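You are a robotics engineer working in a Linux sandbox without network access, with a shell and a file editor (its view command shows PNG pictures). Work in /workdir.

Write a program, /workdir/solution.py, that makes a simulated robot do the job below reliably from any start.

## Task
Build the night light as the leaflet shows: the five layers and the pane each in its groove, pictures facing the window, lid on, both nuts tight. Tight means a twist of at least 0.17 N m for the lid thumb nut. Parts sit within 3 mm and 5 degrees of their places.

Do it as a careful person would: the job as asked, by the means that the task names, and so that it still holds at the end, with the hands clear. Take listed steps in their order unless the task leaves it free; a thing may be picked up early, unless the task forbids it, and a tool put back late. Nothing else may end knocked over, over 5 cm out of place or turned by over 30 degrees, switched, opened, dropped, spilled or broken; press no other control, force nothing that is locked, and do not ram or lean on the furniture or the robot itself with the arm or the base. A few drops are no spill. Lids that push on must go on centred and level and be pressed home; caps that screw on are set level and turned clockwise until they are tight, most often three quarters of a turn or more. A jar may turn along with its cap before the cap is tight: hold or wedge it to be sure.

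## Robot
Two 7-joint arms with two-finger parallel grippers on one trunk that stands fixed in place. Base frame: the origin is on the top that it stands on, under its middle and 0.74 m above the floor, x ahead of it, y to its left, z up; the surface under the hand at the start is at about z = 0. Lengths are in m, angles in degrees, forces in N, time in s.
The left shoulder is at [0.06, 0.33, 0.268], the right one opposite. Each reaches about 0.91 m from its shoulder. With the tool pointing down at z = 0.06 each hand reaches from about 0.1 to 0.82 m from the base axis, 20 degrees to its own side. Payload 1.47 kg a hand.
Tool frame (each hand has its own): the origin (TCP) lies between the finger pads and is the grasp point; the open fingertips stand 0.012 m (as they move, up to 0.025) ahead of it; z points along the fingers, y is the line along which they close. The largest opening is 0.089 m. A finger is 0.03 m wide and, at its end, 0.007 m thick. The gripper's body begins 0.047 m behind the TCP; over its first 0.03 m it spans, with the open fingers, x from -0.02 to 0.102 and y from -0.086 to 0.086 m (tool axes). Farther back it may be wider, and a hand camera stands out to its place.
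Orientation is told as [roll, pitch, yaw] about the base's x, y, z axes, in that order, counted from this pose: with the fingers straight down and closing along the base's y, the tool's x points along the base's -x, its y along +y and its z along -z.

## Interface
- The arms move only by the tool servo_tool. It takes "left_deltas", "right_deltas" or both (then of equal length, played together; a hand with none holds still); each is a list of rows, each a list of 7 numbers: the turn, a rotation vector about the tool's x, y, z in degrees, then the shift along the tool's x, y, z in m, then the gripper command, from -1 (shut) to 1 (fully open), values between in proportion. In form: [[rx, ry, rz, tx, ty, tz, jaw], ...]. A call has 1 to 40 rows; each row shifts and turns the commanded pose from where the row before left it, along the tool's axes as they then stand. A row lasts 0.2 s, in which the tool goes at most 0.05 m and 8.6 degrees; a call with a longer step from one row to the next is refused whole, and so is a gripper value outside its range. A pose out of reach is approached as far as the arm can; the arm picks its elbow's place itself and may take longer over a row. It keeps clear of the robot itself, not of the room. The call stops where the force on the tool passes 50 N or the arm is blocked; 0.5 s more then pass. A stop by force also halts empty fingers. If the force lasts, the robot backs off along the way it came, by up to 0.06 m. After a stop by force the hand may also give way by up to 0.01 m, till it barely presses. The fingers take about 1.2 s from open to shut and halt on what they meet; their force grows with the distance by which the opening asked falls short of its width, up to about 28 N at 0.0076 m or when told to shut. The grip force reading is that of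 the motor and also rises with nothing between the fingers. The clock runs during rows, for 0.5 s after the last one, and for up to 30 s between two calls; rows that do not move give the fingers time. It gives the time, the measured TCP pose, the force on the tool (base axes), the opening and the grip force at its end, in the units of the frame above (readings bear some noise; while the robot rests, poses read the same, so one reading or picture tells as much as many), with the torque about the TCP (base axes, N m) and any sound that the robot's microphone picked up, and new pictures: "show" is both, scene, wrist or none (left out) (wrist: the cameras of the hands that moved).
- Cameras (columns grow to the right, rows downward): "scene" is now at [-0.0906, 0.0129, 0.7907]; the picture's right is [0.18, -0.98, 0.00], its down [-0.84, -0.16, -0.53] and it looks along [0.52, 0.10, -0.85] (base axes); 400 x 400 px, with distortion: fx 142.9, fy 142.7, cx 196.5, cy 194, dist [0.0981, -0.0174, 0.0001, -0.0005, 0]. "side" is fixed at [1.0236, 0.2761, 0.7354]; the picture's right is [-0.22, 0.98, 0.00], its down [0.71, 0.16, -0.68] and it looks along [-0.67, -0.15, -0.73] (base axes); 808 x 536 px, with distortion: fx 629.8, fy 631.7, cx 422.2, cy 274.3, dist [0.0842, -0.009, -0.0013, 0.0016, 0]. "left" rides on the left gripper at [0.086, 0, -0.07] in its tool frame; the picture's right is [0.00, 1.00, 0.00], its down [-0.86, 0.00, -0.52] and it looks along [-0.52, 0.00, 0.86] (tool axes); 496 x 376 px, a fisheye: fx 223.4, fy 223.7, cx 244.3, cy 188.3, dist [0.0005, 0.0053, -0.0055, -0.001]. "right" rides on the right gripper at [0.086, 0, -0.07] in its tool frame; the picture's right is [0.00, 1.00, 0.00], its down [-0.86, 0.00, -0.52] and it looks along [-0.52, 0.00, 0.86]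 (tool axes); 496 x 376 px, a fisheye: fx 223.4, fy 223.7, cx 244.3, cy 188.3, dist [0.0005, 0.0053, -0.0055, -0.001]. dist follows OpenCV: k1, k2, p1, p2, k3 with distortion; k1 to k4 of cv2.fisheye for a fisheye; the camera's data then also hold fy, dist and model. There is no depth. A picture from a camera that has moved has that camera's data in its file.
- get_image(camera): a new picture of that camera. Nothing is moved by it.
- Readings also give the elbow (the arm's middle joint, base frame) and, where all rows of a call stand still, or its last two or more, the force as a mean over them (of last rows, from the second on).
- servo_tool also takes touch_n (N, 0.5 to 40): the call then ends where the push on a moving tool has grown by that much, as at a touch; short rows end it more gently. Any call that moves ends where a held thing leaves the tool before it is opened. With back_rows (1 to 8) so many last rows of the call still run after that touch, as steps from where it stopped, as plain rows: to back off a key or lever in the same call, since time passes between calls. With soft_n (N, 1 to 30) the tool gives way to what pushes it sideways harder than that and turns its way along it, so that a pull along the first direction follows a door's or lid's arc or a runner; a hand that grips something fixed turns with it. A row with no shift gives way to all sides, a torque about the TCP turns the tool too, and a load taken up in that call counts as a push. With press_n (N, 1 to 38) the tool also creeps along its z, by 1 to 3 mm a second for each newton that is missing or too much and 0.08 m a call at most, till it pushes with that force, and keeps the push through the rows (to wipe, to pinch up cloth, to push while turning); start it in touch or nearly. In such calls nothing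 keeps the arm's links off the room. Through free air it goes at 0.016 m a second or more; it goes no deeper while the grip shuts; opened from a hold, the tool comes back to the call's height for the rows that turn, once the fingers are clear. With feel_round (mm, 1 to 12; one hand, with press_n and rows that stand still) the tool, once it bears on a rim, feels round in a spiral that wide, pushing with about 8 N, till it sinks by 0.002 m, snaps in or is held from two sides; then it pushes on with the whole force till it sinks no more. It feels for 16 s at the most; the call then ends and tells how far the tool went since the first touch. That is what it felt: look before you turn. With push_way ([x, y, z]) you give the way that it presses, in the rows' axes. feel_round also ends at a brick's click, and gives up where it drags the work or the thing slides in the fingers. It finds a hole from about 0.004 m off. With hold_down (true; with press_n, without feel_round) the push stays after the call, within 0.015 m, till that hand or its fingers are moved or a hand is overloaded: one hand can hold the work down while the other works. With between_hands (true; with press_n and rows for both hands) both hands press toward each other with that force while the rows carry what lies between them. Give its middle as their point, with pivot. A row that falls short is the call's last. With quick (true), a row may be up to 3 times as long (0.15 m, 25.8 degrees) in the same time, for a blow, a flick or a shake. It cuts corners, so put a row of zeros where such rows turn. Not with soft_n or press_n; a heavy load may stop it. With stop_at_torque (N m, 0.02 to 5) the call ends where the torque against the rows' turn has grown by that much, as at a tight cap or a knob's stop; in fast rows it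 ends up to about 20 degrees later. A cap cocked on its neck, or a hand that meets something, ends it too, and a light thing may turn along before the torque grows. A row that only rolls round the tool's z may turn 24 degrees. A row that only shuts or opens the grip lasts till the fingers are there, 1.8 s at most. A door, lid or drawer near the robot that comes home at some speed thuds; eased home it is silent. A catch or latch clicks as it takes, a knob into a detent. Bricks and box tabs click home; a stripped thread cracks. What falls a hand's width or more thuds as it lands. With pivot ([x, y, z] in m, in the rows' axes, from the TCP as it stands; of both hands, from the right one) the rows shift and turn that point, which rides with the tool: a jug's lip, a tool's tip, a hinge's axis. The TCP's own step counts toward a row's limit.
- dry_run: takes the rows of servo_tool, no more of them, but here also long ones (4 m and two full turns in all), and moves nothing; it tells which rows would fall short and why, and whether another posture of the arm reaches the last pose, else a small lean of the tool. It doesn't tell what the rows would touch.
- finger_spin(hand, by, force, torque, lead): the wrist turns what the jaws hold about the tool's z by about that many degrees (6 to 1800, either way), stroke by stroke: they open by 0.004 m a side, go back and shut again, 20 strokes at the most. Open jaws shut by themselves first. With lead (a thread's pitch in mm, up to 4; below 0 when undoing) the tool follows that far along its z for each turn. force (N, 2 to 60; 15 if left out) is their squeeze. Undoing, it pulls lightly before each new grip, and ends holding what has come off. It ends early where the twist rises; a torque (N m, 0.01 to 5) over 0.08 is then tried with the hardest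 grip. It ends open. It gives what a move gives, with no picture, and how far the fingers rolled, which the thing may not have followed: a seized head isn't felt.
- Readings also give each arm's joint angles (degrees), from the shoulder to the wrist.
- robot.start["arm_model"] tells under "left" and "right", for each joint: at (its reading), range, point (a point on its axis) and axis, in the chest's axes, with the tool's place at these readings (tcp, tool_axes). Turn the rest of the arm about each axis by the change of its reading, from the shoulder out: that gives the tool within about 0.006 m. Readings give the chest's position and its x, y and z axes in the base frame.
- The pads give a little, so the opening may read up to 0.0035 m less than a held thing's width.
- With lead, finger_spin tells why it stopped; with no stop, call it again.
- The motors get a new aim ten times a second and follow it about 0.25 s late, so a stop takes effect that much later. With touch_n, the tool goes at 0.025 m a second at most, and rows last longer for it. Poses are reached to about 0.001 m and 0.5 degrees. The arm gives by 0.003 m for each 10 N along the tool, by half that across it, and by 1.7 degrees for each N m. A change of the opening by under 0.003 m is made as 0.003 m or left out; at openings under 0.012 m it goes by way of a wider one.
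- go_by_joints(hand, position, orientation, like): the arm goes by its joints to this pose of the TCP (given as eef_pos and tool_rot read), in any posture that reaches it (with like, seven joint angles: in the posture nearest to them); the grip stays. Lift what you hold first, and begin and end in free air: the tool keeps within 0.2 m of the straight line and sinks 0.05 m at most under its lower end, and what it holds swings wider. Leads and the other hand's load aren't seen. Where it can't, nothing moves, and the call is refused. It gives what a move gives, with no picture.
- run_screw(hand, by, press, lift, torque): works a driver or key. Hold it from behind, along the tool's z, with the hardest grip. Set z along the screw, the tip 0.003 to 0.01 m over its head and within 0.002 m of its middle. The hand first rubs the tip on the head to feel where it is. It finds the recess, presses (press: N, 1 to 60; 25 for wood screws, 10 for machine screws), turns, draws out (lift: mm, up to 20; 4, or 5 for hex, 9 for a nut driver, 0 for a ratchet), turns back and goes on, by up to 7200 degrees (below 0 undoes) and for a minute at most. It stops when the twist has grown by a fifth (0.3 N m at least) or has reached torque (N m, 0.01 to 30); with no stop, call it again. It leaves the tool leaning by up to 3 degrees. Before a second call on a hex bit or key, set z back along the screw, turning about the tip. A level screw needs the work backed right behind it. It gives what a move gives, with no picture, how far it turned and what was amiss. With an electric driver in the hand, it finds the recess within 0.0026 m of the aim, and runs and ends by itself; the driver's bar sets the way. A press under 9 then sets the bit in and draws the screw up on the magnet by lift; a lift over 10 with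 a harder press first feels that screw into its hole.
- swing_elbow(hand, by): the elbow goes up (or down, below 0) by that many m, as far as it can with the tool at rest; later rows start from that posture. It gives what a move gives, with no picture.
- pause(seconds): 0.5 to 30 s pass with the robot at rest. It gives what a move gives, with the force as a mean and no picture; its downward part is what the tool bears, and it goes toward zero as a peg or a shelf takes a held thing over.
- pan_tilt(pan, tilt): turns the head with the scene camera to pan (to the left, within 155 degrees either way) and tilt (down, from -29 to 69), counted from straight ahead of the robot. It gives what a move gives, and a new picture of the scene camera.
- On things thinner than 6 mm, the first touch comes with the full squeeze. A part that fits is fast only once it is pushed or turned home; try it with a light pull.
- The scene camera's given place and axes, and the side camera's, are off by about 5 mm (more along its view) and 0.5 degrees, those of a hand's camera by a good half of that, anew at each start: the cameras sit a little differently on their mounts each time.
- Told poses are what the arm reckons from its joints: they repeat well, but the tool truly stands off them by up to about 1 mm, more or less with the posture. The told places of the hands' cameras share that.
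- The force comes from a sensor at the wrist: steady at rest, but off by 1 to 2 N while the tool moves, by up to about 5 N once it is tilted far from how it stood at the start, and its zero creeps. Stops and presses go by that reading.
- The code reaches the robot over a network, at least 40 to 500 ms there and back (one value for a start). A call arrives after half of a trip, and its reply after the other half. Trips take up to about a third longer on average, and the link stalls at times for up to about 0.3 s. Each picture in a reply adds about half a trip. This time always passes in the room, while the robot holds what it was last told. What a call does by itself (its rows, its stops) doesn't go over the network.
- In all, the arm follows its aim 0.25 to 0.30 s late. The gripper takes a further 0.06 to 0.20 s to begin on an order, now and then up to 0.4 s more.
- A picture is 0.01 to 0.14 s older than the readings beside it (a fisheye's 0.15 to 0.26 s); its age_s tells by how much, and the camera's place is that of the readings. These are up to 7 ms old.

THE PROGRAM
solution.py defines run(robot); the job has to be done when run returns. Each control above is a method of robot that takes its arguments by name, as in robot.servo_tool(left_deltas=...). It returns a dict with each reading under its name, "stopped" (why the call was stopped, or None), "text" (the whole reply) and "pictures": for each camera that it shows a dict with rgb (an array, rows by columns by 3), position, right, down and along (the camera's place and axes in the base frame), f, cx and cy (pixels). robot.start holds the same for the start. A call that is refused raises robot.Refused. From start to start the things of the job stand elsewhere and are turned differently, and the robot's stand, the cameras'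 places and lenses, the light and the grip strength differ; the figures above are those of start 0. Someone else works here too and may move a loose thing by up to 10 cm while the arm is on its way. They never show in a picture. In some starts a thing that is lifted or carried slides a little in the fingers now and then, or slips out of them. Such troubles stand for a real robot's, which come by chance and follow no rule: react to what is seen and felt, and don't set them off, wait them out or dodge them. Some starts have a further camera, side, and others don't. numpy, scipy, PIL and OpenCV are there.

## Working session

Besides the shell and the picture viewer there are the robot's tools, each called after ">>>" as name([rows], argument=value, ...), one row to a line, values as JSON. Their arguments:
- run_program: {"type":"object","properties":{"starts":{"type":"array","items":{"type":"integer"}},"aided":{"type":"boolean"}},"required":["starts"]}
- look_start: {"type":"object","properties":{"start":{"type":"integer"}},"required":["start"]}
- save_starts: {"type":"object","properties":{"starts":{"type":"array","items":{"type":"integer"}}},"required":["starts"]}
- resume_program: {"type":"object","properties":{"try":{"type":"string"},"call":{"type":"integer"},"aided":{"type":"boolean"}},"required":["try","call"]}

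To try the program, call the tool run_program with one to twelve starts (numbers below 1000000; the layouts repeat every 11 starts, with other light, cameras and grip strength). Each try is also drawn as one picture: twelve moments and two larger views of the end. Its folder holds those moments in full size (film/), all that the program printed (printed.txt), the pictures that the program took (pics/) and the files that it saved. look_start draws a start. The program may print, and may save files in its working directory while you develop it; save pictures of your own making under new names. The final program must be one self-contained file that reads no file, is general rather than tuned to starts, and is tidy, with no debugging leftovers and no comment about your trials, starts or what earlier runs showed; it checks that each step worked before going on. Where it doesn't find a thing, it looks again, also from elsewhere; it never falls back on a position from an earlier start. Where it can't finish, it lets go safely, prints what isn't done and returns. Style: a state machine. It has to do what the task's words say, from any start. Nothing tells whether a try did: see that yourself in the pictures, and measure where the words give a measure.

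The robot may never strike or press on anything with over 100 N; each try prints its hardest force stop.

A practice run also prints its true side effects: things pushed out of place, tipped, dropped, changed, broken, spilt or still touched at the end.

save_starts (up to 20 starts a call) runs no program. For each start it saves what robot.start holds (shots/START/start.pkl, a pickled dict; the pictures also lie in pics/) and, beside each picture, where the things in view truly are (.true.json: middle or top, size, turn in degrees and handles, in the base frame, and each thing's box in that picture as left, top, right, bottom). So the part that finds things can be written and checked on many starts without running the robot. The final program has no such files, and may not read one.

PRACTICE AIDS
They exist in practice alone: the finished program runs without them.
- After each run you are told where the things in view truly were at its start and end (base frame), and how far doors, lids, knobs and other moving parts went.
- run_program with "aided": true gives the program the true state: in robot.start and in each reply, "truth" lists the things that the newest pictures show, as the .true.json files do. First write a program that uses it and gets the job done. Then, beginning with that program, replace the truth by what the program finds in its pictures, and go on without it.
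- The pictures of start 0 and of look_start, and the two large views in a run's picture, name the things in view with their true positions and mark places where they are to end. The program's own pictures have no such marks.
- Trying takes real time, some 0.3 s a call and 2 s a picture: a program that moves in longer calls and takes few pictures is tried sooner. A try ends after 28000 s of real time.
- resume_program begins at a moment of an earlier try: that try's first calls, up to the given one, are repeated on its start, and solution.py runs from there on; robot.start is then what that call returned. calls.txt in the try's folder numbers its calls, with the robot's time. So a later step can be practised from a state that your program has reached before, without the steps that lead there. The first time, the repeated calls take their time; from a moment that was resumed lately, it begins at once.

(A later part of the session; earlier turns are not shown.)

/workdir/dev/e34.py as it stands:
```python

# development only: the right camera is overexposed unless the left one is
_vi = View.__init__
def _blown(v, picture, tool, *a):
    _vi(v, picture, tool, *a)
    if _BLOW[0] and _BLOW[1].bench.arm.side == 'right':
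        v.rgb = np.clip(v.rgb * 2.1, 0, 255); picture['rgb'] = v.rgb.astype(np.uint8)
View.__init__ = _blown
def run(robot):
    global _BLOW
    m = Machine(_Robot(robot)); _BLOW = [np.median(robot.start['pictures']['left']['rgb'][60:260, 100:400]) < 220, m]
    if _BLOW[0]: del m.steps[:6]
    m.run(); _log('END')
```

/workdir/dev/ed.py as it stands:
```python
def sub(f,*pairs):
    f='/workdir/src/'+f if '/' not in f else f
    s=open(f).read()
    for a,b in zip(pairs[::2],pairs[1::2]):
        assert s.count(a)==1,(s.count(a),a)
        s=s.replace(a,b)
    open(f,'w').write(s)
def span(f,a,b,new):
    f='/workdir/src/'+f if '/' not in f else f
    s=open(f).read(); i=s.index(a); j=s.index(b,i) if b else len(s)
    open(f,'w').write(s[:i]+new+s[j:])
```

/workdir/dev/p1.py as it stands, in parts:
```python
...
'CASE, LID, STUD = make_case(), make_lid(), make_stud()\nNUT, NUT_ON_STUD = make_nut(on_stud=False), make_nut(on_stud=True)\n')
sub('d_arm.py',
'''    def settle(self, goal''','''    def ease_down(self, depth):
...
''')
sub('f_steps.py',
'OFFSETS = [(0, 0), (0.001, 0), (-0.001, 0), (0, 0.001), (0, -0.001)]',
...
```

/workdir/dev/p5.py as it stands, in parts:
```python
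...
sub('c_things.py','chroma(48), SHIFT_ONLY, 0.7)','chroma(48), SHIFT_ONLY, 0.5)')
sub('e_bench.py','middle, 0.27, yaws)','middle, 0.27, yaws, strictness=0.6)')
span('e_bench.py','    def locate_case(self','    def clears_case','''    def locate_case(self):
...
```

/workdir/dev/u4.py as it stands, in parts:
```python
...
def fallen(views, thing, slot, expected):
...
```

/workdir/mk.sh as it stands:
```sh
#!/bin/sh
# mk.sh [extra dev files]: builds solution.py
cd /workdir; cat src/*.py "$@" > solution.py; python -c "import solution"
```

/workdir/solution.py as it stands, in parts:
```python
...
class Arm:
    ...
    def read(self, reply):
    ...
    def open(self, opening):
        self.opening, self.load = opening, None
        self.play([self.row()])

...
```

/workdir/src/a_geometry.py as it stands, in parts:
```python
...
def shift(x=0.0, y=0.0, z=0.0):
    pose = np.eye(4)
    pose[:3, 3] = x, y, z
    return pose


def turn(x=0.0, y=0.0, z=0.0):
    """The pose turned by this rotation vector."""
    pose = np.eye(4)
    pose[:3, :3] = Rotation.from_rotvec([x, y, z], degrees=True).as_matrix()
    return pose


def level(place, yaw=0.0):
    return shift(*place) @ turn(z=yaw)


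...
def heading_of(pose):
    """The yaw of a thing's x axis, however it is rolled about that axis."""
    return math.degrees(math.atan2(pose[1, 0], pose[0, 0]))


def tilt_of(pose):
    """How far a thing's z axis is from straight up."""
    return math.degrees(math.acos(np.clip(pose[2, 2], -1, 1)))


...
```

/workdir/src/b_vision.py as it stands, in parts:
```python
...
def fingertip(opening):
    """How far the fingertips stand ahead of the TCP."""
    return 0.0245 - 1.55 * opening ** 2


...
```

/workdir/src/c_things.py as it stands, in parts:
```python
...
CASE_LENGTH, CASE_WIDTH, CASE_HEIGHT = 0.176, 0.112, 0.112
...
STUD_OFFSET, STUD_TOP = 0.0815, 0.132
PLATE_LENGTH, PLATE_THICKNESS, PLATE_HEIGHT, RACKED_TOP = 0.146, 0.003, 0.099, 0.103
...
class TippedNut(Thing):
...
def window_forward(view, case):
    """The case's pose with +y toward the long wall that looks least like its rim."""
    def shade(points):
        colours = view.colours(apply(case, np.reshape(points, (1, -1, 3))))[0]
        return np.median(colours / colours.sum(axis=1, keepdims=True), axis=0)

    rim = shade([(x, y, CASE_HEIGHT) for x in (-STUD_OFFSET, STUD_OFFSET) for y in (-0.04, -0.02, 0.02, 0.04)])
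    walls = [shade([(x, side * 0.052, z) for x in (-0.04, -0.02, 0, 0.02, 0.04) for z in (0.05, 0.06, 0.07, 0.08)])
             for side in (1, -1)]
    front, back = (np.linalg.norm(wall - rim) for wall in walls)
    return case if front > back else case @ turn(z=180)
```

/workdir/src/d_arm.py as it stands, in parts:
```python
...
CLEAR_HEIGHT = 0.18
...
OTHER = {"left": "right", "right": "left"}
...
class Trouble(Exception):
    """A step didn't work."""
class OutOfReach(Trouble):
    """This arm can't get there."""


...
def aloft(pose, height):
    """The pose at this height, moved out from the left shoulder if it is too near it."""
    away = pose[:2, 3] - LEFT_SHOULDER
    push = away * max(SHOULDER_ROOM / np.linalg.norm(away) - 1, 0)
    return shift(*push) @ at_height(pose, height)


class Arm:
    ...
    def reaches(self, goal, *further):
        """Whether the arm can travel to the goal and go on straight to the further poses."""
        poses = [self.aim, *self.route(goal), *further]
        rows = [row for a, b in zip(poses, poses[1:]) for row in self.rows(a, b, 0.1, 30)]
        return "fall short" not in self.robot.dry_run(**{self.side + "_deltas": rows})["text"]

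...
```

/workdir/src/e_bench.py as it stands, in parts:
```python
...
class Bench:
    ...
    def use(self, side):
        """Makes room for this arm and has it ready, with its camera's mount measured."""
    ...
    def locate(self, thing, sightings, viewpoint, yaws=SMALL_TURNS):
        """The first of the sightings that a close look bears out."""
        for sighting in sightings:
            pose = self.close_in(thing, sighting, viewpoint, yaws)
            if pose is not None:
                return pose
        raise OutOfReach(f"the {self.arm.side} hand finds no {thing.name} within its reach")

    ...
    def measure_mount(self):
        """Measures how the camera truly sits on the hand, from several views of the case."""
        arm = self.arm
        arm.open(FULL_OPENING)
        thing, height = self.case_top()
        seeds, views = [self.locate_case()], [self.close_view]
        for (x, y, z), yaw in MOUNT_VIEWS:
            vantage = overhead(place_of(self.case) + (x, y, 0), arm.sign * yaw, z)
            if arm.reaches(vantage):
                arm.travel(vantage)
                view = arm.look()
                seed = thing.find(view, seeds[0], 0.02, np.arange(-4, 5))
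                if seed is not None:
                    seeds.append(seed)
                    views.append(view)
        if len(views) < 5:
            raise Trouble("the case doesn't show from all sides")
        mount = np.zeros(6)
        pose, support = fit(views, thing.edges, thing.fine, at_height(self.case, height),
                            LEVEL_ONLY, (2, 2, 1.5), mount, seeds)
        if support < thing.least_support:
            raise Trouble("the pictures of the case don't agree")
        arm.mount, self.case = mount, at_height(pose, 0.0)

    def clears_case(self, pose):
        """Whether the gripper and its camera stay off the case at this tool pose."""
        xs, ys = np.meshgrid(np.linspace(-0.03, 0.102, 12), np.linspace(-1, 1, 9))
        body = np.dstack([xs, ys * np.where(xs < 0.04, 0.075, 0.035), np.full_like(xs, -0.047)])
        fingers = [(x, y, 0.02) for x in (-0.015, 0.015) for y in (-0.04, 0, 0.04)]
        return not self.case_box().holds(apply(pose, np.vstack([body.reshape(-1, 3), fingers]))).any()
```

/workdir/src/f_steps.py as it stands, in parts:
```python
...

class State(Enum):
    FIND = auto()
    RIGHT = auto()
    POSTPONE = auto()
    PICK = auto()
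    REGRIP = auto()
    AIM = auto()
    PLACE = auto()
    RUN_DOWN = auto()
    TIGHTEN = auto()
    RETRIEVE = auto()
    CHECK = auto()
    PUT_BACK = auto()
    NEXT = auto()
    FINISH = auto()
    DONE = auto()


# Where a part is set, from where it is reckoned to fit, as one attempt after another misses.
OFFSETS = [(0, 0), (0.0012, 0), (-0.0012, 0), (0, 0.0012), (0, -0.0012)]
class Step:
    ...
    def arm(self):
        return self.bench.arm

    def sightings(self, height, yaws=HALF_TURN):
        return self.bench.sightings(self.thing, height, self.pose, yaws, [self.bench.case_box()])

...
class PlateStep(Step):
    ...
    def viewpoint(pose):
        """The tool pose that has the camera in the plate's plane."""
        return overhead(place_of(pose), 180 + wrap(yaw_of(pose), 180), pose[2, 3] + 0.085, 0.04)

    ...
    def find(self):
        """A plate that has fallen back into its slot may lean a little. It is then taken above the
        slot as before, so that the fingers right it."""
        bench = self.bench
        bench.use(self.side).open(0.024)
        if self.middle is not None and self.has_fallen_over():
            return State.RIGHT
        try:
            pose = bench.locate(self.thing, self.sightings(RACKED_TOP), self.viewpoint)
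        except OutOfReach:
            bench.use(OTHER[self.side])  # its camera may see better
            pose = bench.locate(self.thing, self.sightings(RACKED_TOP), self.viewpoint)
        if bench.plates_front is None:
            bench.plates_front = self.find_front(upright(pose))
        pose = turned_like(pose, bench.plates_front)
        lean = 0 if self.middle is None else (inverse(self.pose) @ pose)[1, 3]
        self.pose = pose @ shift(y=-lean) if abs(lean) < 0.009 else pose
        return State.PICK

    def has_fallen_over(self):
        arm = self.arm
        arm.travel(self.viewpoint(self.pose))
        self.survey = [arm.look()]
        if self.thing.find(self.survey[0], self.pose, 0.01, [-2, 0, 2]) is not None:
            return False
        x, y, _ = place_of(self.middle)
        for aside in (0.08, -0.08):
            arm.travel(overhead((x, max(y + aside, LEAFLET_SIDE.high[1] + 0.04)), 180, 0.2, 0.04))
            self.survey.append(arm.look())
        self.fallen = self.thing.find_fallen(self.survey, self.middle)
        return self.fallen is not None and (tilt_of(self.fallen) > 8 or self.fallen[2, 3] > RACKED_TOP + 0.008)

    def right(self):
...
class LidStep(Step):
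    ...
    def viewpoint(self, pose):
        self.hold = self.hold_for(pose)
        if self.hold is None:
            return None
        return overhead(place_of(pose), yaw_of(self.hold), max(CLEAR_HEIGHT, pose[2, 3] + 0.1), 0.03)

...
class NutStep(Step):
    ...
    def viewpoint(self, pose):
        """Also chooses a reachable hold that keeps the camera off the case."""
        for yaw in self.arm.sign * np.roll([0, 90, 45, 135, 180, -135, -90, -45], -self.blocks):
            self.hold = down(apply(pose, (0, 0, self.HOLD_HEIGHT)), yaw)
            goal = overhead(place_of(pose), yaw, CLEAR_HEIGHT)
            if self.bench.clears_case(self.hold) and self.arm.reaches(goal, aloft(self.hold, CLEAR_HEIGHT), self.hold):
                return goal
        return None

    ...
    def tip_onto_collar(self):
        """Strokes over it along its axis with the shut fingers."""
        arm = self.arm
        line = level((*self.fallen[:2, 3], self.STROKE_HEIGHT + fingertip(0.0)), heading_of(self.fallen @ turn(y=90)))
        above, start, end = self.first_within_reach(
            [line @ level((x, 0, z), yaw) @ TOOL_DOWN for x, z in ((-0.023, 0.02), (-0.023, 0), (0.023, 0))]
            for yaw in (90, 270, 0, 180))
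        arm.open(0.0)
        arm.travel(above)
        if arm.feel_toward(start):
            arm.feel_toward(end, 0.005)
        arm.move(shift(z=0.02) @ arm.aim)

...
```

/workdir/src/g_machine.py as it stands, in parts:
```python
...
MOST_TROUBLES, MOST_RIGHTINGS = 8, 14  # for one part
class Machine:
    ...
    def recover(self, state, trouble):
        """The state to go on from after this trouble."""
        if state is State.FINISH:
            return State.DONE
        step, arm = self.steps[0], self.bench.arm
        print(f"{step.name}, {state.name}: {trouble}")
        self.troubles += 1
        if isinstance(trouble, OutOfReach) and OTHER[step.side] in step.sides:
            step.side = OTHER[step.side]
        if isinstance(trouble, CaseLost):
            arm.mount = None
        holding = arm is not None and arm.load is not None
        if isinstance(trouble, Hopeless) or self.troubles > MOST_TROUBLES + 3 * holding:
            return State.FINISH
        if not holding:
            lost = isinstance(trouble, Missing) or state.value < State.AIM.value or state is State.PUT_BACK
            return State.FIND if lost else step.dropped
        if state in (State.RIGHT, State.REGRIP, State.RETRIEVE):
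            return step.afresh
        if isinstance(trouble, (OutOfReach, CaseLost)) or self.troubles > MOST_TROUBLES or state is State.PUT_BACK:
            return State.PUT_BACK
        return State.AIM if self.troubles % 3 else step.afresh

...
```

```bash
cd /workdir && awk '$1>=405 && $1<=423 || $1>=146 && $1<=150 {printf "%s elbow %.2f %.2f %.2f tcp %.2f %.2f %.2f J %s %s %s %s\n",$1,$2,$3,$4,$5,$6,$7,$8,$9,$10,$11}' runs/078_start127/elbow.txt; python - <<'E'
import glob,numpy as np
# lowest right elbow and J1 range in natural runs
for f in sorted(glob.glob('/workdir/runs/077*/elbow.txt')+glob.glob('/workdir/runs/059*/elbow.txt')):
    a=np.loadtxt(f); print(f.split('/')[-2][9:], 'z%.2f'%a[:,3].min(), 'J1 %d..%d'%(a[:,7].min(),a[:,7].max()), end=' | ')
E
```

```text
148 elbow 0.28 -0.23 0.44 tcp 0.63 0.02 0.19 J 18.2 45.9 24.8 59.9
149 elbow 0.28 -0.23 0.44 tcp 0.63 0.02 0.19 J 18.2 45.9 24.8 59.9
405 elbow 0.08 -0.27 0.56 tcp 0.13 0.13 0.19 J 30.6 3.0 51.8 121.8
406 elbow 0.08 -0.27 0.56 tcp 0.13 0.13 0.19 J 30.5 2.9 51.8 121.9
409 elbow 0.09 -0.26 0.56 tcp 0.12 0.14 0.19 J 31.8 5.0 52.3 120.4
410 elbow 0.09 -0.26 0.56 tcp 0.12 0.14 0.19 J 31.8 5.2 52.3 120.2
411 elbow 0.09 -0.26 0.56 tcp 0.12 0.14 0.19 J 31.8 5.2 52.3 120.2
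414 elbow 0.23 -0.22 0.48 tcp 0.42 0.15 0.34 J 20.6 37.7 58.3 60.7
415 elbow 0.23 -0.22 0.48 tcp 0.42 0.15 0.34 J 20.6 37.6 58.3 60.8
418 elbow 0.29 -0.16 0.35 tcp 0.62 0.09 0.19 J 29.6 65.3 33.8 25.3
419 elbow 0.29 -0.16 0.35 tcp 0.62 0.09 0.19 J 29.6 65.3 33.7 25.4
421 elbow 0.29 -0.16 0.35 tcp 0.62 0.09 0.20 J 30.9 65.2 31.1 23.4
422 elbow 0.01 -0.30 0.56 tcp 0.42 -0.33 0.42 J -21.0 -21.0 15.6 105.2
423 elbow 0.01 -0.30 0.56 tcp 0.42 -0.33 0.42 J -21.0 -20.9 15.6 105.1
64 z0.42 J1 -21..47 | 65 z0.41 J1 -115..49 | 66 z0.42 J1 -119..45 | 67 z0.41 J1 -21..50 | 68 z0.42 J1 -118..56 | 69 z0.41 J1 -20..54 | 70 z0.42 J1 -21..52 | 71 z0.41 J1 -117..57 | 73 z0.43 J1 -21..46 | 74 z0.40 J1 -120..57 | 75 z0.42 J1 -20..48 | 1001 z0.42 J1 -117..46 | 1052 z0.42 J1 -20..44 | 1055 z0.41 J1 -115..49 | 1058 z0.42 J1 -119..47 | 1062 z0.41 J1 -21..49 | 127 z0.56 J1 -20..34 | 141 z0.42 J1 -21..49 | 142 z0.41 J1 -114..50 | 143 z0.42 J1 -122..45 | 
```

```bash
cd /workdir/dev && python - <<'E'
from ed import *
sub('f_steps.py','''        try:
            pose = bench.locate(self.thing, self.sightings(RACKED_TOP), self.viewpoint)
        except OutOfReach:
            bench.use(OTHER[self.side])  # its camera may see better
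            pose = bench.locate(self.thing, self.sightings(RACKED_TOP), self.viewpoint)
''','''        pose = self.locate_upright()
''',
'''    def has_fallen_over(self):''','''    def locate_upright(self):
        """If this hand's camera doesn't show the plate, the other hand looks for it. That one stays
        back and high, so that its arm clears the leaflet."""
        try:
            return self.bench.locate(self.thing, self.sightings(RACKED_TOP), self.viewpoint)
        except OutOfReach:
            self.bench.use(OTHER[self.side])
            return self.bench.locate(self.thing, self.sightings(RACKED_TOP),
                                     lambda pose: self.viewpoint(pose) @ shift(-0.08, 0, -0.04))

    def has_fallen_over(self):''')
sub('e_bench.py','''raise Trouble("the case doesn't show from all sides")''','''raise OutOfReach(f"the {arm.side} camera doesn't show the case from all sides")''',
'''raise Trouble("the pictures of the case don't agree")''','''raise OutOfReach(f"the {arm.side} camera's pictures of the case don't agree")''')
sub('d_arm.py','''"""This arm can't get there."""''','''"""This arm can't get there, or can't see it."""''')
E
cd ..; ./mk.sh dev/debug.py dev/e34.py
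```

```text
(no output)
```

>>> run_program(starts=[127,144], aided=true)

```text
start 127: the program ran to its end; ended at 1150 s after 709 calls; force stops 0; side effects: none; picture: runs/079_start127/film.png
truly, at the start (base frame, m): night light case middle [0.457, 0.167, 0.066], turned 176.0 degrees; sky layer middle [0.67, 0.134, 0.054], turned -180.0 degrees; mountain layer middle [0.67, 0.02, 0.054], turned -180.0 degrees; forest layer middle [0.67, 0.21, 0.054], turned -180.0 degrees; cottage layer middle [0.67, 0.058, 0.054], turned -180.0 degrees; meadow layer middle [0.67, 0.172, 0.054], turned -180.0 degrees; night light pane middle [0.67, 0.096, 0.054], turned -180.0 degrees; lamp lid middle [0.229, 0.093, 0.03], turned -165.0 degrees; lid thumb nut middle [0.24, 0.209, 0.013], turned 105.0 degrees; lid thumb nut middle [0.162, 0.189, 0.013], turned 105.0 degrees; night light leaflet middle [0.403, -0.158, 0.133], turned 179.0 degrees; lamp lid board middle [0.218, 0.136, 0.008], turned -165.0 degrees; layer rack middle [0.67, 0.115, 0.008], turned -180.0 degrees
truly, at the end (base frame, m): night light case middle [0.457, 0.167, 0.066], turned 176.0 degrees; sky layer middle [0.454, 0.129, 0.062], turned 176.0 degrees; mountain layer middle [0.454, 0.144, 0.062], turned 176.0 degrees; forest layer middle [0.456, 0.16, 0.062], turned 176.0 degrees; cottage layer middle [0.716, 0.016, 0.016], turned -173.0 degrees; meadow layer middle [0.67, 0.172, 0.054], turned 180.0 degrees; night light pane middle [0.67, 0.096, 0.054], turned 180.0 degrees; lamp lid middle [0.229, 0.093, 0.03], turned -165.0 degrees; lid thumb nut middle [0.24, 0.209, 0.013], turned 105.0 degrees; lid thumb nut middle [0.162, 0.189, 0.013], turned 105.0 degrees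; night light leaflet middle [0.403, -0.158, 0.133], turned 179.0 degrees
sky layer, PICK: it slipped out of the fingers
cottage layer, AIM: it doesn't sit in the hand as it should
cottage layer, AIM: it doesn't sit in the hand as it should
cottage layer, AIM: it doesn't sit in the hand as it should
cottage layer, REGRIP: it slipped out of the fingers
cottage layer, FIND: the right hand finds no cottage layer within its reach
cottage layer, FIND: the right hand finds no cottage layer within its reach
cottage layer, FIND: the right hand finds no cottage layer within its reach
cottage layer, FIND: the right hand finds no cottage layer within its reach
cottage layer, FIND: the right hand finds no cottage layer within its reach
Not done: cottage layer, meadow layer, pane, lid, first nut, second nut

start 144: the program ran to its end; ended at 753 s after 537 calls; force stops 0; side effects: none; picture: runs/079_start144/film.png
truly, at the start (base frame, m): night light case middle [0.439, 0.173, 0.066], turned -179.0 degrees; sky layer middle [0.665, 0.138, 0.054], turned -179.0 degrees; mountain layer middle [0.667, 0.024, 0.054], turned -179.0 degrees; forest layer middle [0.664, 0.214, 0.054], turned -179.0 degrees; cottage layer middle [0.666, 0.062, 0.054], turned -179.0 degrees; meadow layer middle [0.664, 0.176, 0.054], turned -179.0 degrees; night light pane middle [0.666, 0.1, 0.054], turned -179.0 degrees; lamp lid middle [0.222, 0.099, 0.03], turned -179.0 degrees; lid thumb nut middle [0.261, 0.209, 0.013], turned 91.0 degrees; lid thumb nut middle [0.181, 0.208, 0.013], turned 91.0 degrees; night light leaflet middle [0.32, -0.144, 0.133], turned 171.0 degrees; lamp lid board middle [0.221, 0.144, 0.008], turned -179.0 degrees; layer rack middle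 [0.665, 0.119, 0.008], turned -179.0 degrees
truly, at the end (base frame, m): night light case middle [0.435, 0.169, 0.066], turned 169.0 degrees; sky layer middle [0.665, 0.138, 0.054], turned -179.0 degrees; mountain layer middle [0.667, 0.024, 0.054], turned -179.0 degrees; forest layer middle [0.664, 0.214, 0.054], turned -179.0 degrees; cottage layer middle [0.666, 0.062, 0.054], turned -179.0 degrees; meadow layer middle [0.664, 0.176, 0.054], turned -179.0 degrees; night light pane middle [0.666, 0.1, 0.054], turned -179.0 degrees; lamp lid middle [0.435, 0.169, 0.126], turned -12.0 degrees; lid thumb nut middle [0.514, 0.153, 0.127], turned -115.0 degrees; lid thumb nut middle [0.355, 0.185, 0.127], turned 62.0 degrees; night light leaflet middle [0.32, -0.144, 0.133], turned 171.0 degrees
lid, FIND: the right hand finds no case within its reach
first nut, FIND: the right camera's pictures of the case don't agree
first nut, AIM: its stud isn't to be seen
second nut, FIND: the right camera doesn't show the case from all sides
second nut, FIND: the left hand finds no nut within its reach
second nut, FIND: the right camera doesn't show the case from all sides
```

```bash
cd /workdir && n=$(grep -n "cottage layer PICK" runs/079_start127/log.txt | head -1 | cut -d: -f1); tail -n +$((n-3)) runs/079_start127/log.txt | grep -v "fit case" | head -48 | cut -c1-200
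```

```text
 430.2 #287     fit cottage layer [58] [671.3  57.4 103. ] y-0.0 r[0. 0.] sup 1.00 
 435.0 #291   look 59 right [544.2  56.6 226.8] y-179.8 r[0.2 0.4]
 435.0 #291     fit cottage layer [59] [671.2  57.1 103. ] y-0.3 r[0. 0.] sup 1.00 
 435.0 #291 cottage layer PICK
 437.7 #292     short [0.543, 0.0568, 0.375] [0.1, 0.0, 179.9] [33.3, 48.1, 24.8, 21.8, -19.7, 111.7, 43.1] 
 441.5 #293   parked [ 419.9 -330.2  420.1] y-90.2 r[0.1 0.2] [-20.8, -21.2, 15.5, 105.4, 5.7, 94.9, -95.7] [0.0101, -0.296, 0.56]
 443.7 #295   parked [500.2 420.2 419.8] y180.0 r[-0.1  0. ] [20.4, -3.2, -30.6, 88.3, -1.6, 94.6, -10.3] [0.096, 0.3449, 0.5632]
 456.5 #300     settled [0.3 0.6 0.3 0.1] [670.9  57.3 134.6] y179.5 r[ 0.3 -0.1]
 458.3 #301     felt True [671.2  57.  109.9] y-180.0 r[-0.1  0.1] goal z 110.0
 460.0 #302     jaws 0.0 0.0027 T 0.02
 460.0 #302     grip [0.07 0.   7.  ] [-0.  0.  0.]
 463.9 #303       TRUTH cottage layer (0.67, 0.058, 0.193) 180.0 0
 463.9 #303       TRUTH meadow layer (0.67, 0.172, 0.054) 180.0 0
 463.9 #303       TRUTH night light pane (0.67, 0.096, 0.054) 180.0 0
 463.9 #303       TRUTH layer rack (0.67, 0.115, 0.008) 180.0 0
 463.9 #303 cottage layer AIM
 467.3 #304       TRUTH cottage layer (0.457, 0.174, 0.194) 176.0 0
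 468.6 #305       TRUTH cottage layer (0.456, 0.174, 0.194) 176.0 0
 468.6 #306   look 60 left [457.5 173.5 249.7] y175.9 r[-0.1 -0.2]
 470.5 #307       TRUTH cottage layer (0.457, 0.174, 0.178) 176.0 0
 471.8 #309   look 61 left [458.3 173.5 234.7] y175.9 r[-0.1 -0.2]
 471.8 #309     fit cottage layer [61] [460.2 173.2 227.7] y-3.4 r[-0.1 -0.3] sup 0.62 
 471.8 #309     fit cottage layer [61] [460.3 173.4 220.7] y-3.6 r[-0.1 -0.4] sup 0.54 
 471.8 #309     fit cottage layer [61] [460.3 171.  213.7] y-1.6 r[-0.1 -0.6] sup 0.45 
 471.8 #309 TROUBLE it doesn't sit in the hand as it should -> AIM
 471.8 #309 cottage layer AIM
 473.4 #310       TRUTH cottage layer (0.457, 0.174, 0.193) 176.0 0
 474.5 #311       TRUTH cottage layer (0.457, 0.174, 0.194) 176.0 0
 475.7 #313   look 62 left [458.4 173.6 249.8] y175.9 r[-0.1 -0.2]
 477.4 #314       TRUTH cottage layer (0.457, 0.175, 0.179) 176.0 0
 478.7 #316   look 63 left [457.9 174.3 235.1] y175.9 r[-0.1 -0.2]
 478.7 #316     fit cottage layer [63] [458.2 173.8 228.1] y-3.8 r[-0.1  0.3] sup 0.40 
 478.7 #316     fit cottage layer [63] [456.9 173.3 221.1] y-3.8 r[-0.1  0.4] sup 0.40 
 478.7 #316     fit cottage layer [63] [460.8 174.8 214.1] y-4.2 r[-0.1  0. ] sup 0.57 
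 478.7 #316 TROUBLE it doesn't sit in the hand as it should -> AIM
 478.7 #316 cottage layer AIM
 480.3 #317       TRUTH cottage layer (0.457, 0.174, 0.194) 176.0 0
 481.4 #318       TRUTH cottage layer (0.456, 0.174, 0.193) 176.0 0
 482.7 #320   look 64 left [457.3 174.  249.7] y175.9 r[-0.1 -0.2]
 484.4 #321       TRUTH cottage layer (0.457, 0.174, 0.179) 176.0 0
 485.6 #323   look 65 left [457.6 174.3 235.3] y175.9 r[-0.1 -0.2]
 485.6 #323     fit cottage layer [65] [459.8 173.9 228.3] y-3.8 r[-0.1  0.1] sup 0.56 
 485.6 #323     fit cottage layer [65] [457.7 174.1 221.3] y-4.2 r[-0.1 -0.6] sup 0.32 
 485.6 #323     fit cottage layer [65] [459.6 171.2 214.3] y-1.7 r[-0.1  0.3] sup 0.42 
 485.6 #323 TROUBLE it doesn't sit in the hand as it should -> REGRIP
 485.6 #323 cottage layer REGRIP
 487.3 #324       TRUTH cottage layer (0.456, 0.174, 0.194) 176.0 0
 490.9 #325     stop [0.6712, 0.0684, 0.2497] [0.0, 0.1, 179.9] F [-0.1, 0.6, -0.2] [-0.1, -0.01, 0.01] w 0.0 J7 17.9 heard: thud | stopped in row 12 (left hand): the held thing left the tool; the com
```

```bash
cd /workdir && cp -r src dev/src_079 && ./mk.sh && wc solution.py && awk 'length>110{print FILENAME":"FNR": "length}' src/*.py; python - <<'E'
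import ast,re,collections
s=open('/workdir/solution.py').read(); t=ast.parse(s)
words=collections.Counter(re.findall(r'[A-Za-z_]\w*',re.sub(r'"""[\s\S]*?"""|#.*','',s)))
names=set()
for n in ast.walk(t):
    if isinstance(n,(ast.FunctionDef,ast.ClassDef)): names.add(n.name)
    if isinstance(n,ast.Name) and isinstance(n.ctx,ast.Store): names.add(n.id)
    if isinstance(n,ast.arg): names.add(n.arg)
print('once:',[n for n in names if words[n]<2])
st={n.attr for n in ast.walk(t) if isinstance(n,ast.Attribute) and isinstance(n.ctx,ast.Store)}; ld={n.attr for n in ast.walk(t) if isinstance(n,ast.Attribute) and isinstance(n.ctx,ast.Load)}
print('attrs never read',st-ld)
for f in ast.walk(t):
    if isinstance(f,ast.FunctionDef):
        st={n.id for n in ast.walk(f) if isinstance(n,ast.Name) and isinstance(n.ctx,ast.Store)}|{a.arg for a in f.args.args}; ld={n.id for n in ast.walk(f) if isinstance(n,ast.Name) and isinstance(n.ctx,ast.Load)}
        if st-ld-{'_','self'}: print(f.name,st-ld-{'_','self'})
print(sorted(((f.end_lineno-f.lineno,f.name) for f in ast.walk(t) if isinstance(f,ast.FunctionDef)),reverse=True)[:6])
E
```

```text
 1696  8884 76158 solution.py
src/c_things.py:184: 111
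src/c_things.py:185: 115
src/f_steps.py:182: 111
src/f_steps.py:456: 112
src/f_steps.py:480: 119
src/f_steps.py:512: 118
src/g_machine.py:51: 115
once: ['put_back', 'postpone', '__getitem__', 'retrieve', 'regrip', '__add__', 'next', 'tighten', 'run_down', 'finish']
attrs never read set()
find {'yaws'}
[(32, 'fit'), (25, 'search'), (25, 'retrieve'), (22, 'measure_mount'), (21, 'recover'), (20, 'right')]
```

```bash
cd /workdir && grep -l "crack" runs/*/log.txt | head; cd dev && python - <<'E'
from ed import *
sub('c_things.py',
'''    rim = shade([(x, y, CASE_HEIGHT) for x in (-STUD_OFFSET, STUD_OFFSET) for y in (-0.04, -0.02, 0.02, 0.04)])
    walls = [shade([(x, side * 0.052, z) for x in (-0.04, -0.02, 0, 0.02, 0.04) for z in (0.05, 0.06, 0.07, 0.08)])
             for side in (1, -1)]
''','''    spread = (-0.04, -0.02, 0.02, 0.04)
    rim = shade([(x, y, CASE_HEIGHT) for x in (-STUD_OFFSET, STUD_OFFSET) for y in spread])
    walls = [shade([(x, side * 0.052, z) for x in (0, *spread) for z in (0.05, 0.06, 0.07, 0.08)])
             for side in (1, -1)]
''')
sub('f_steps.py',
'''        return self.fallen is not None and (tilt_of(self.fallen) > 8 or self.fallen[2, 3] > RACKED_TOP + 0.008)
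''','''        if self.fallen is None:
            return False
        return tilt_of(self.fallen) > 8 or self.fallen[2, 3] > RACKED_TOP + 0.008
''',
'''            if self.bench.clears_case(self.hold) and self.arm.reaches(goal, aloft(self.hold, CLEAR_HEIGHT), self.hold):
''','''            path = goal, aloft(self.hold, CLEAR_HEIGHT), self.hold
            if self.bench.clears_case(self.hold) and self.arm.reaches(*path):
''',
'''        line = level((*self.fallen[:2, 3], self.STROKE_HEIGHT + fingertip(0.0)), heading_of(self.fallen @ turn(y=90)))
''','''        height = self.STROKE_HEIGHT + fingertip(0.0)
        line = level((*self.fallen[:2, 3], height), heading_of(self.fallen @ turn(y=90)))
''')
sub('g_machine.py',
'''        if isinstance(trouble, (OutOfReach, CaseLost)) or self.troubles > MOST_TROUBLES or state is State.PUT_BACK:
''','''        giving_up = self.troubles > MOST_TROUBLES
        if giving_up or isinstance(trouble, (OutOfReach, CaseLost)) or state is State.PUT_BACK:
''')
span('f_steps.py','class State(Enum):','# Where a part is set','''class State(Enum):
    FIND = auto()  # look for the part
    RIGHT = auto()  # set up a part that has fallen over
    POSTPONE = auto()  # leave a fallen plate until the others are out of its way
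    PICK = auto()
    REGRIP = auto()  # take a plate anew that sits badly in the hand
    AIM = auto()  # carry the part to its place and line it up
    PLACE = auto()
    RUN_DOWN = auto()  # spin a nut down its stud
    TIGHTEN = auto()
    RETRIEVE = auto()  # take a dropped plate out of the case
    CHECK = auto()  # look whether the part is home
    PUT_BACK = auto()
    NEXT = auto()
    FINISH = auto()  # tell what isn't done, let go and take the hand clear
    DONE = auto()


''')
E
cd ..; cat src/g_machine.py | sed -n 1,60p; ./mk.sh dev/debug.py
```

```text
# -------------------------------------------------------------------------------- state machine

MOST_TROUBLES, MOST_RIGHTINGS = 8, 14  # for one part


class Machine:
    def __init__(self, robot):
        self.robot = robot
        self.bench = Bench(robot)
        self.steps = [PlateStep(self.bench, groove) for groove in range(len(PLATES))]
        self.steps += [LidStep(self.bench), NutStep(self.bench, 1, "first nut"),
                       NutStep(self.bench, -1, "second nut")]
        self.troubles = self.rightings = 0

    def run(self):
        state = State.FIND
        while state is not State.DONE:
            self.rightings += state is State.RIGHT
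            try:
                state = self.handler(state)()
            except (Trouble, self.robot.Refused) as trouble:
                state = self.recover(state, trouble)
            if state is State.FIND and (self.troubles > MOST_TROUBLES or self.rightings > MOST_RIGHTINGS):
                state = State.FINISH

    def handler(self, state):
        owner = self if state in (State.POSTPONE, State.NEXT, State.FINISH) else self.steps[0]
        return getattr(owner, state.name.lower())

    def recover(self, state, trouble):
        """The state to go on from after this trouble."""
        if state is State.FINISH:
            return State.DONE
        step, arm = self.steps[0], self.bench.arm
        print(f"{step.name}, {state.name}: {trouble}")
        self.troubles += 1
        if isinstance(trouble, OutOfReach) and OTHER[step.side] in step.sides:
            step.side = OTHER[step.side]
        if isinstance(trouble, CaseLost):
            arm.mount = None
        holding = arm is not None and arm.load is not None
        if isinstance(trouble, Hopeless) or self.troubles > MOST_TROUBLES + 3 * holding:
            return State.FINISH
        if not holding:
            lost = isinstance(trouble, Missing) or state.value < State.AIM.value or state is State.PUT_BACK
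            return State.FIND if lost else step.dropped
        if state in (State.RIGHT, State.REGRIP, State.RETRIEVE):
            return step.afresh
        giving_up = self.troubles > MOST_TROUBLES
        if giving_up or isinstance(trouble, (OutOfReach, CaseLost)) or state is State.PUT_BACK:
            return State.PUT_BACK
        return State.AIM if self.troubles % 3 else step.afresh

    def postpone(self):
        """A fallen plate has to wait until the others are out of its way."""
        print(f"Other plates are in the way of the fallen {self.steps[0].name}, so they go in first.")
        self.steps.insert(len(self.bench.racked) - 1, self.steps.pop(0))
        return State.FIND
```

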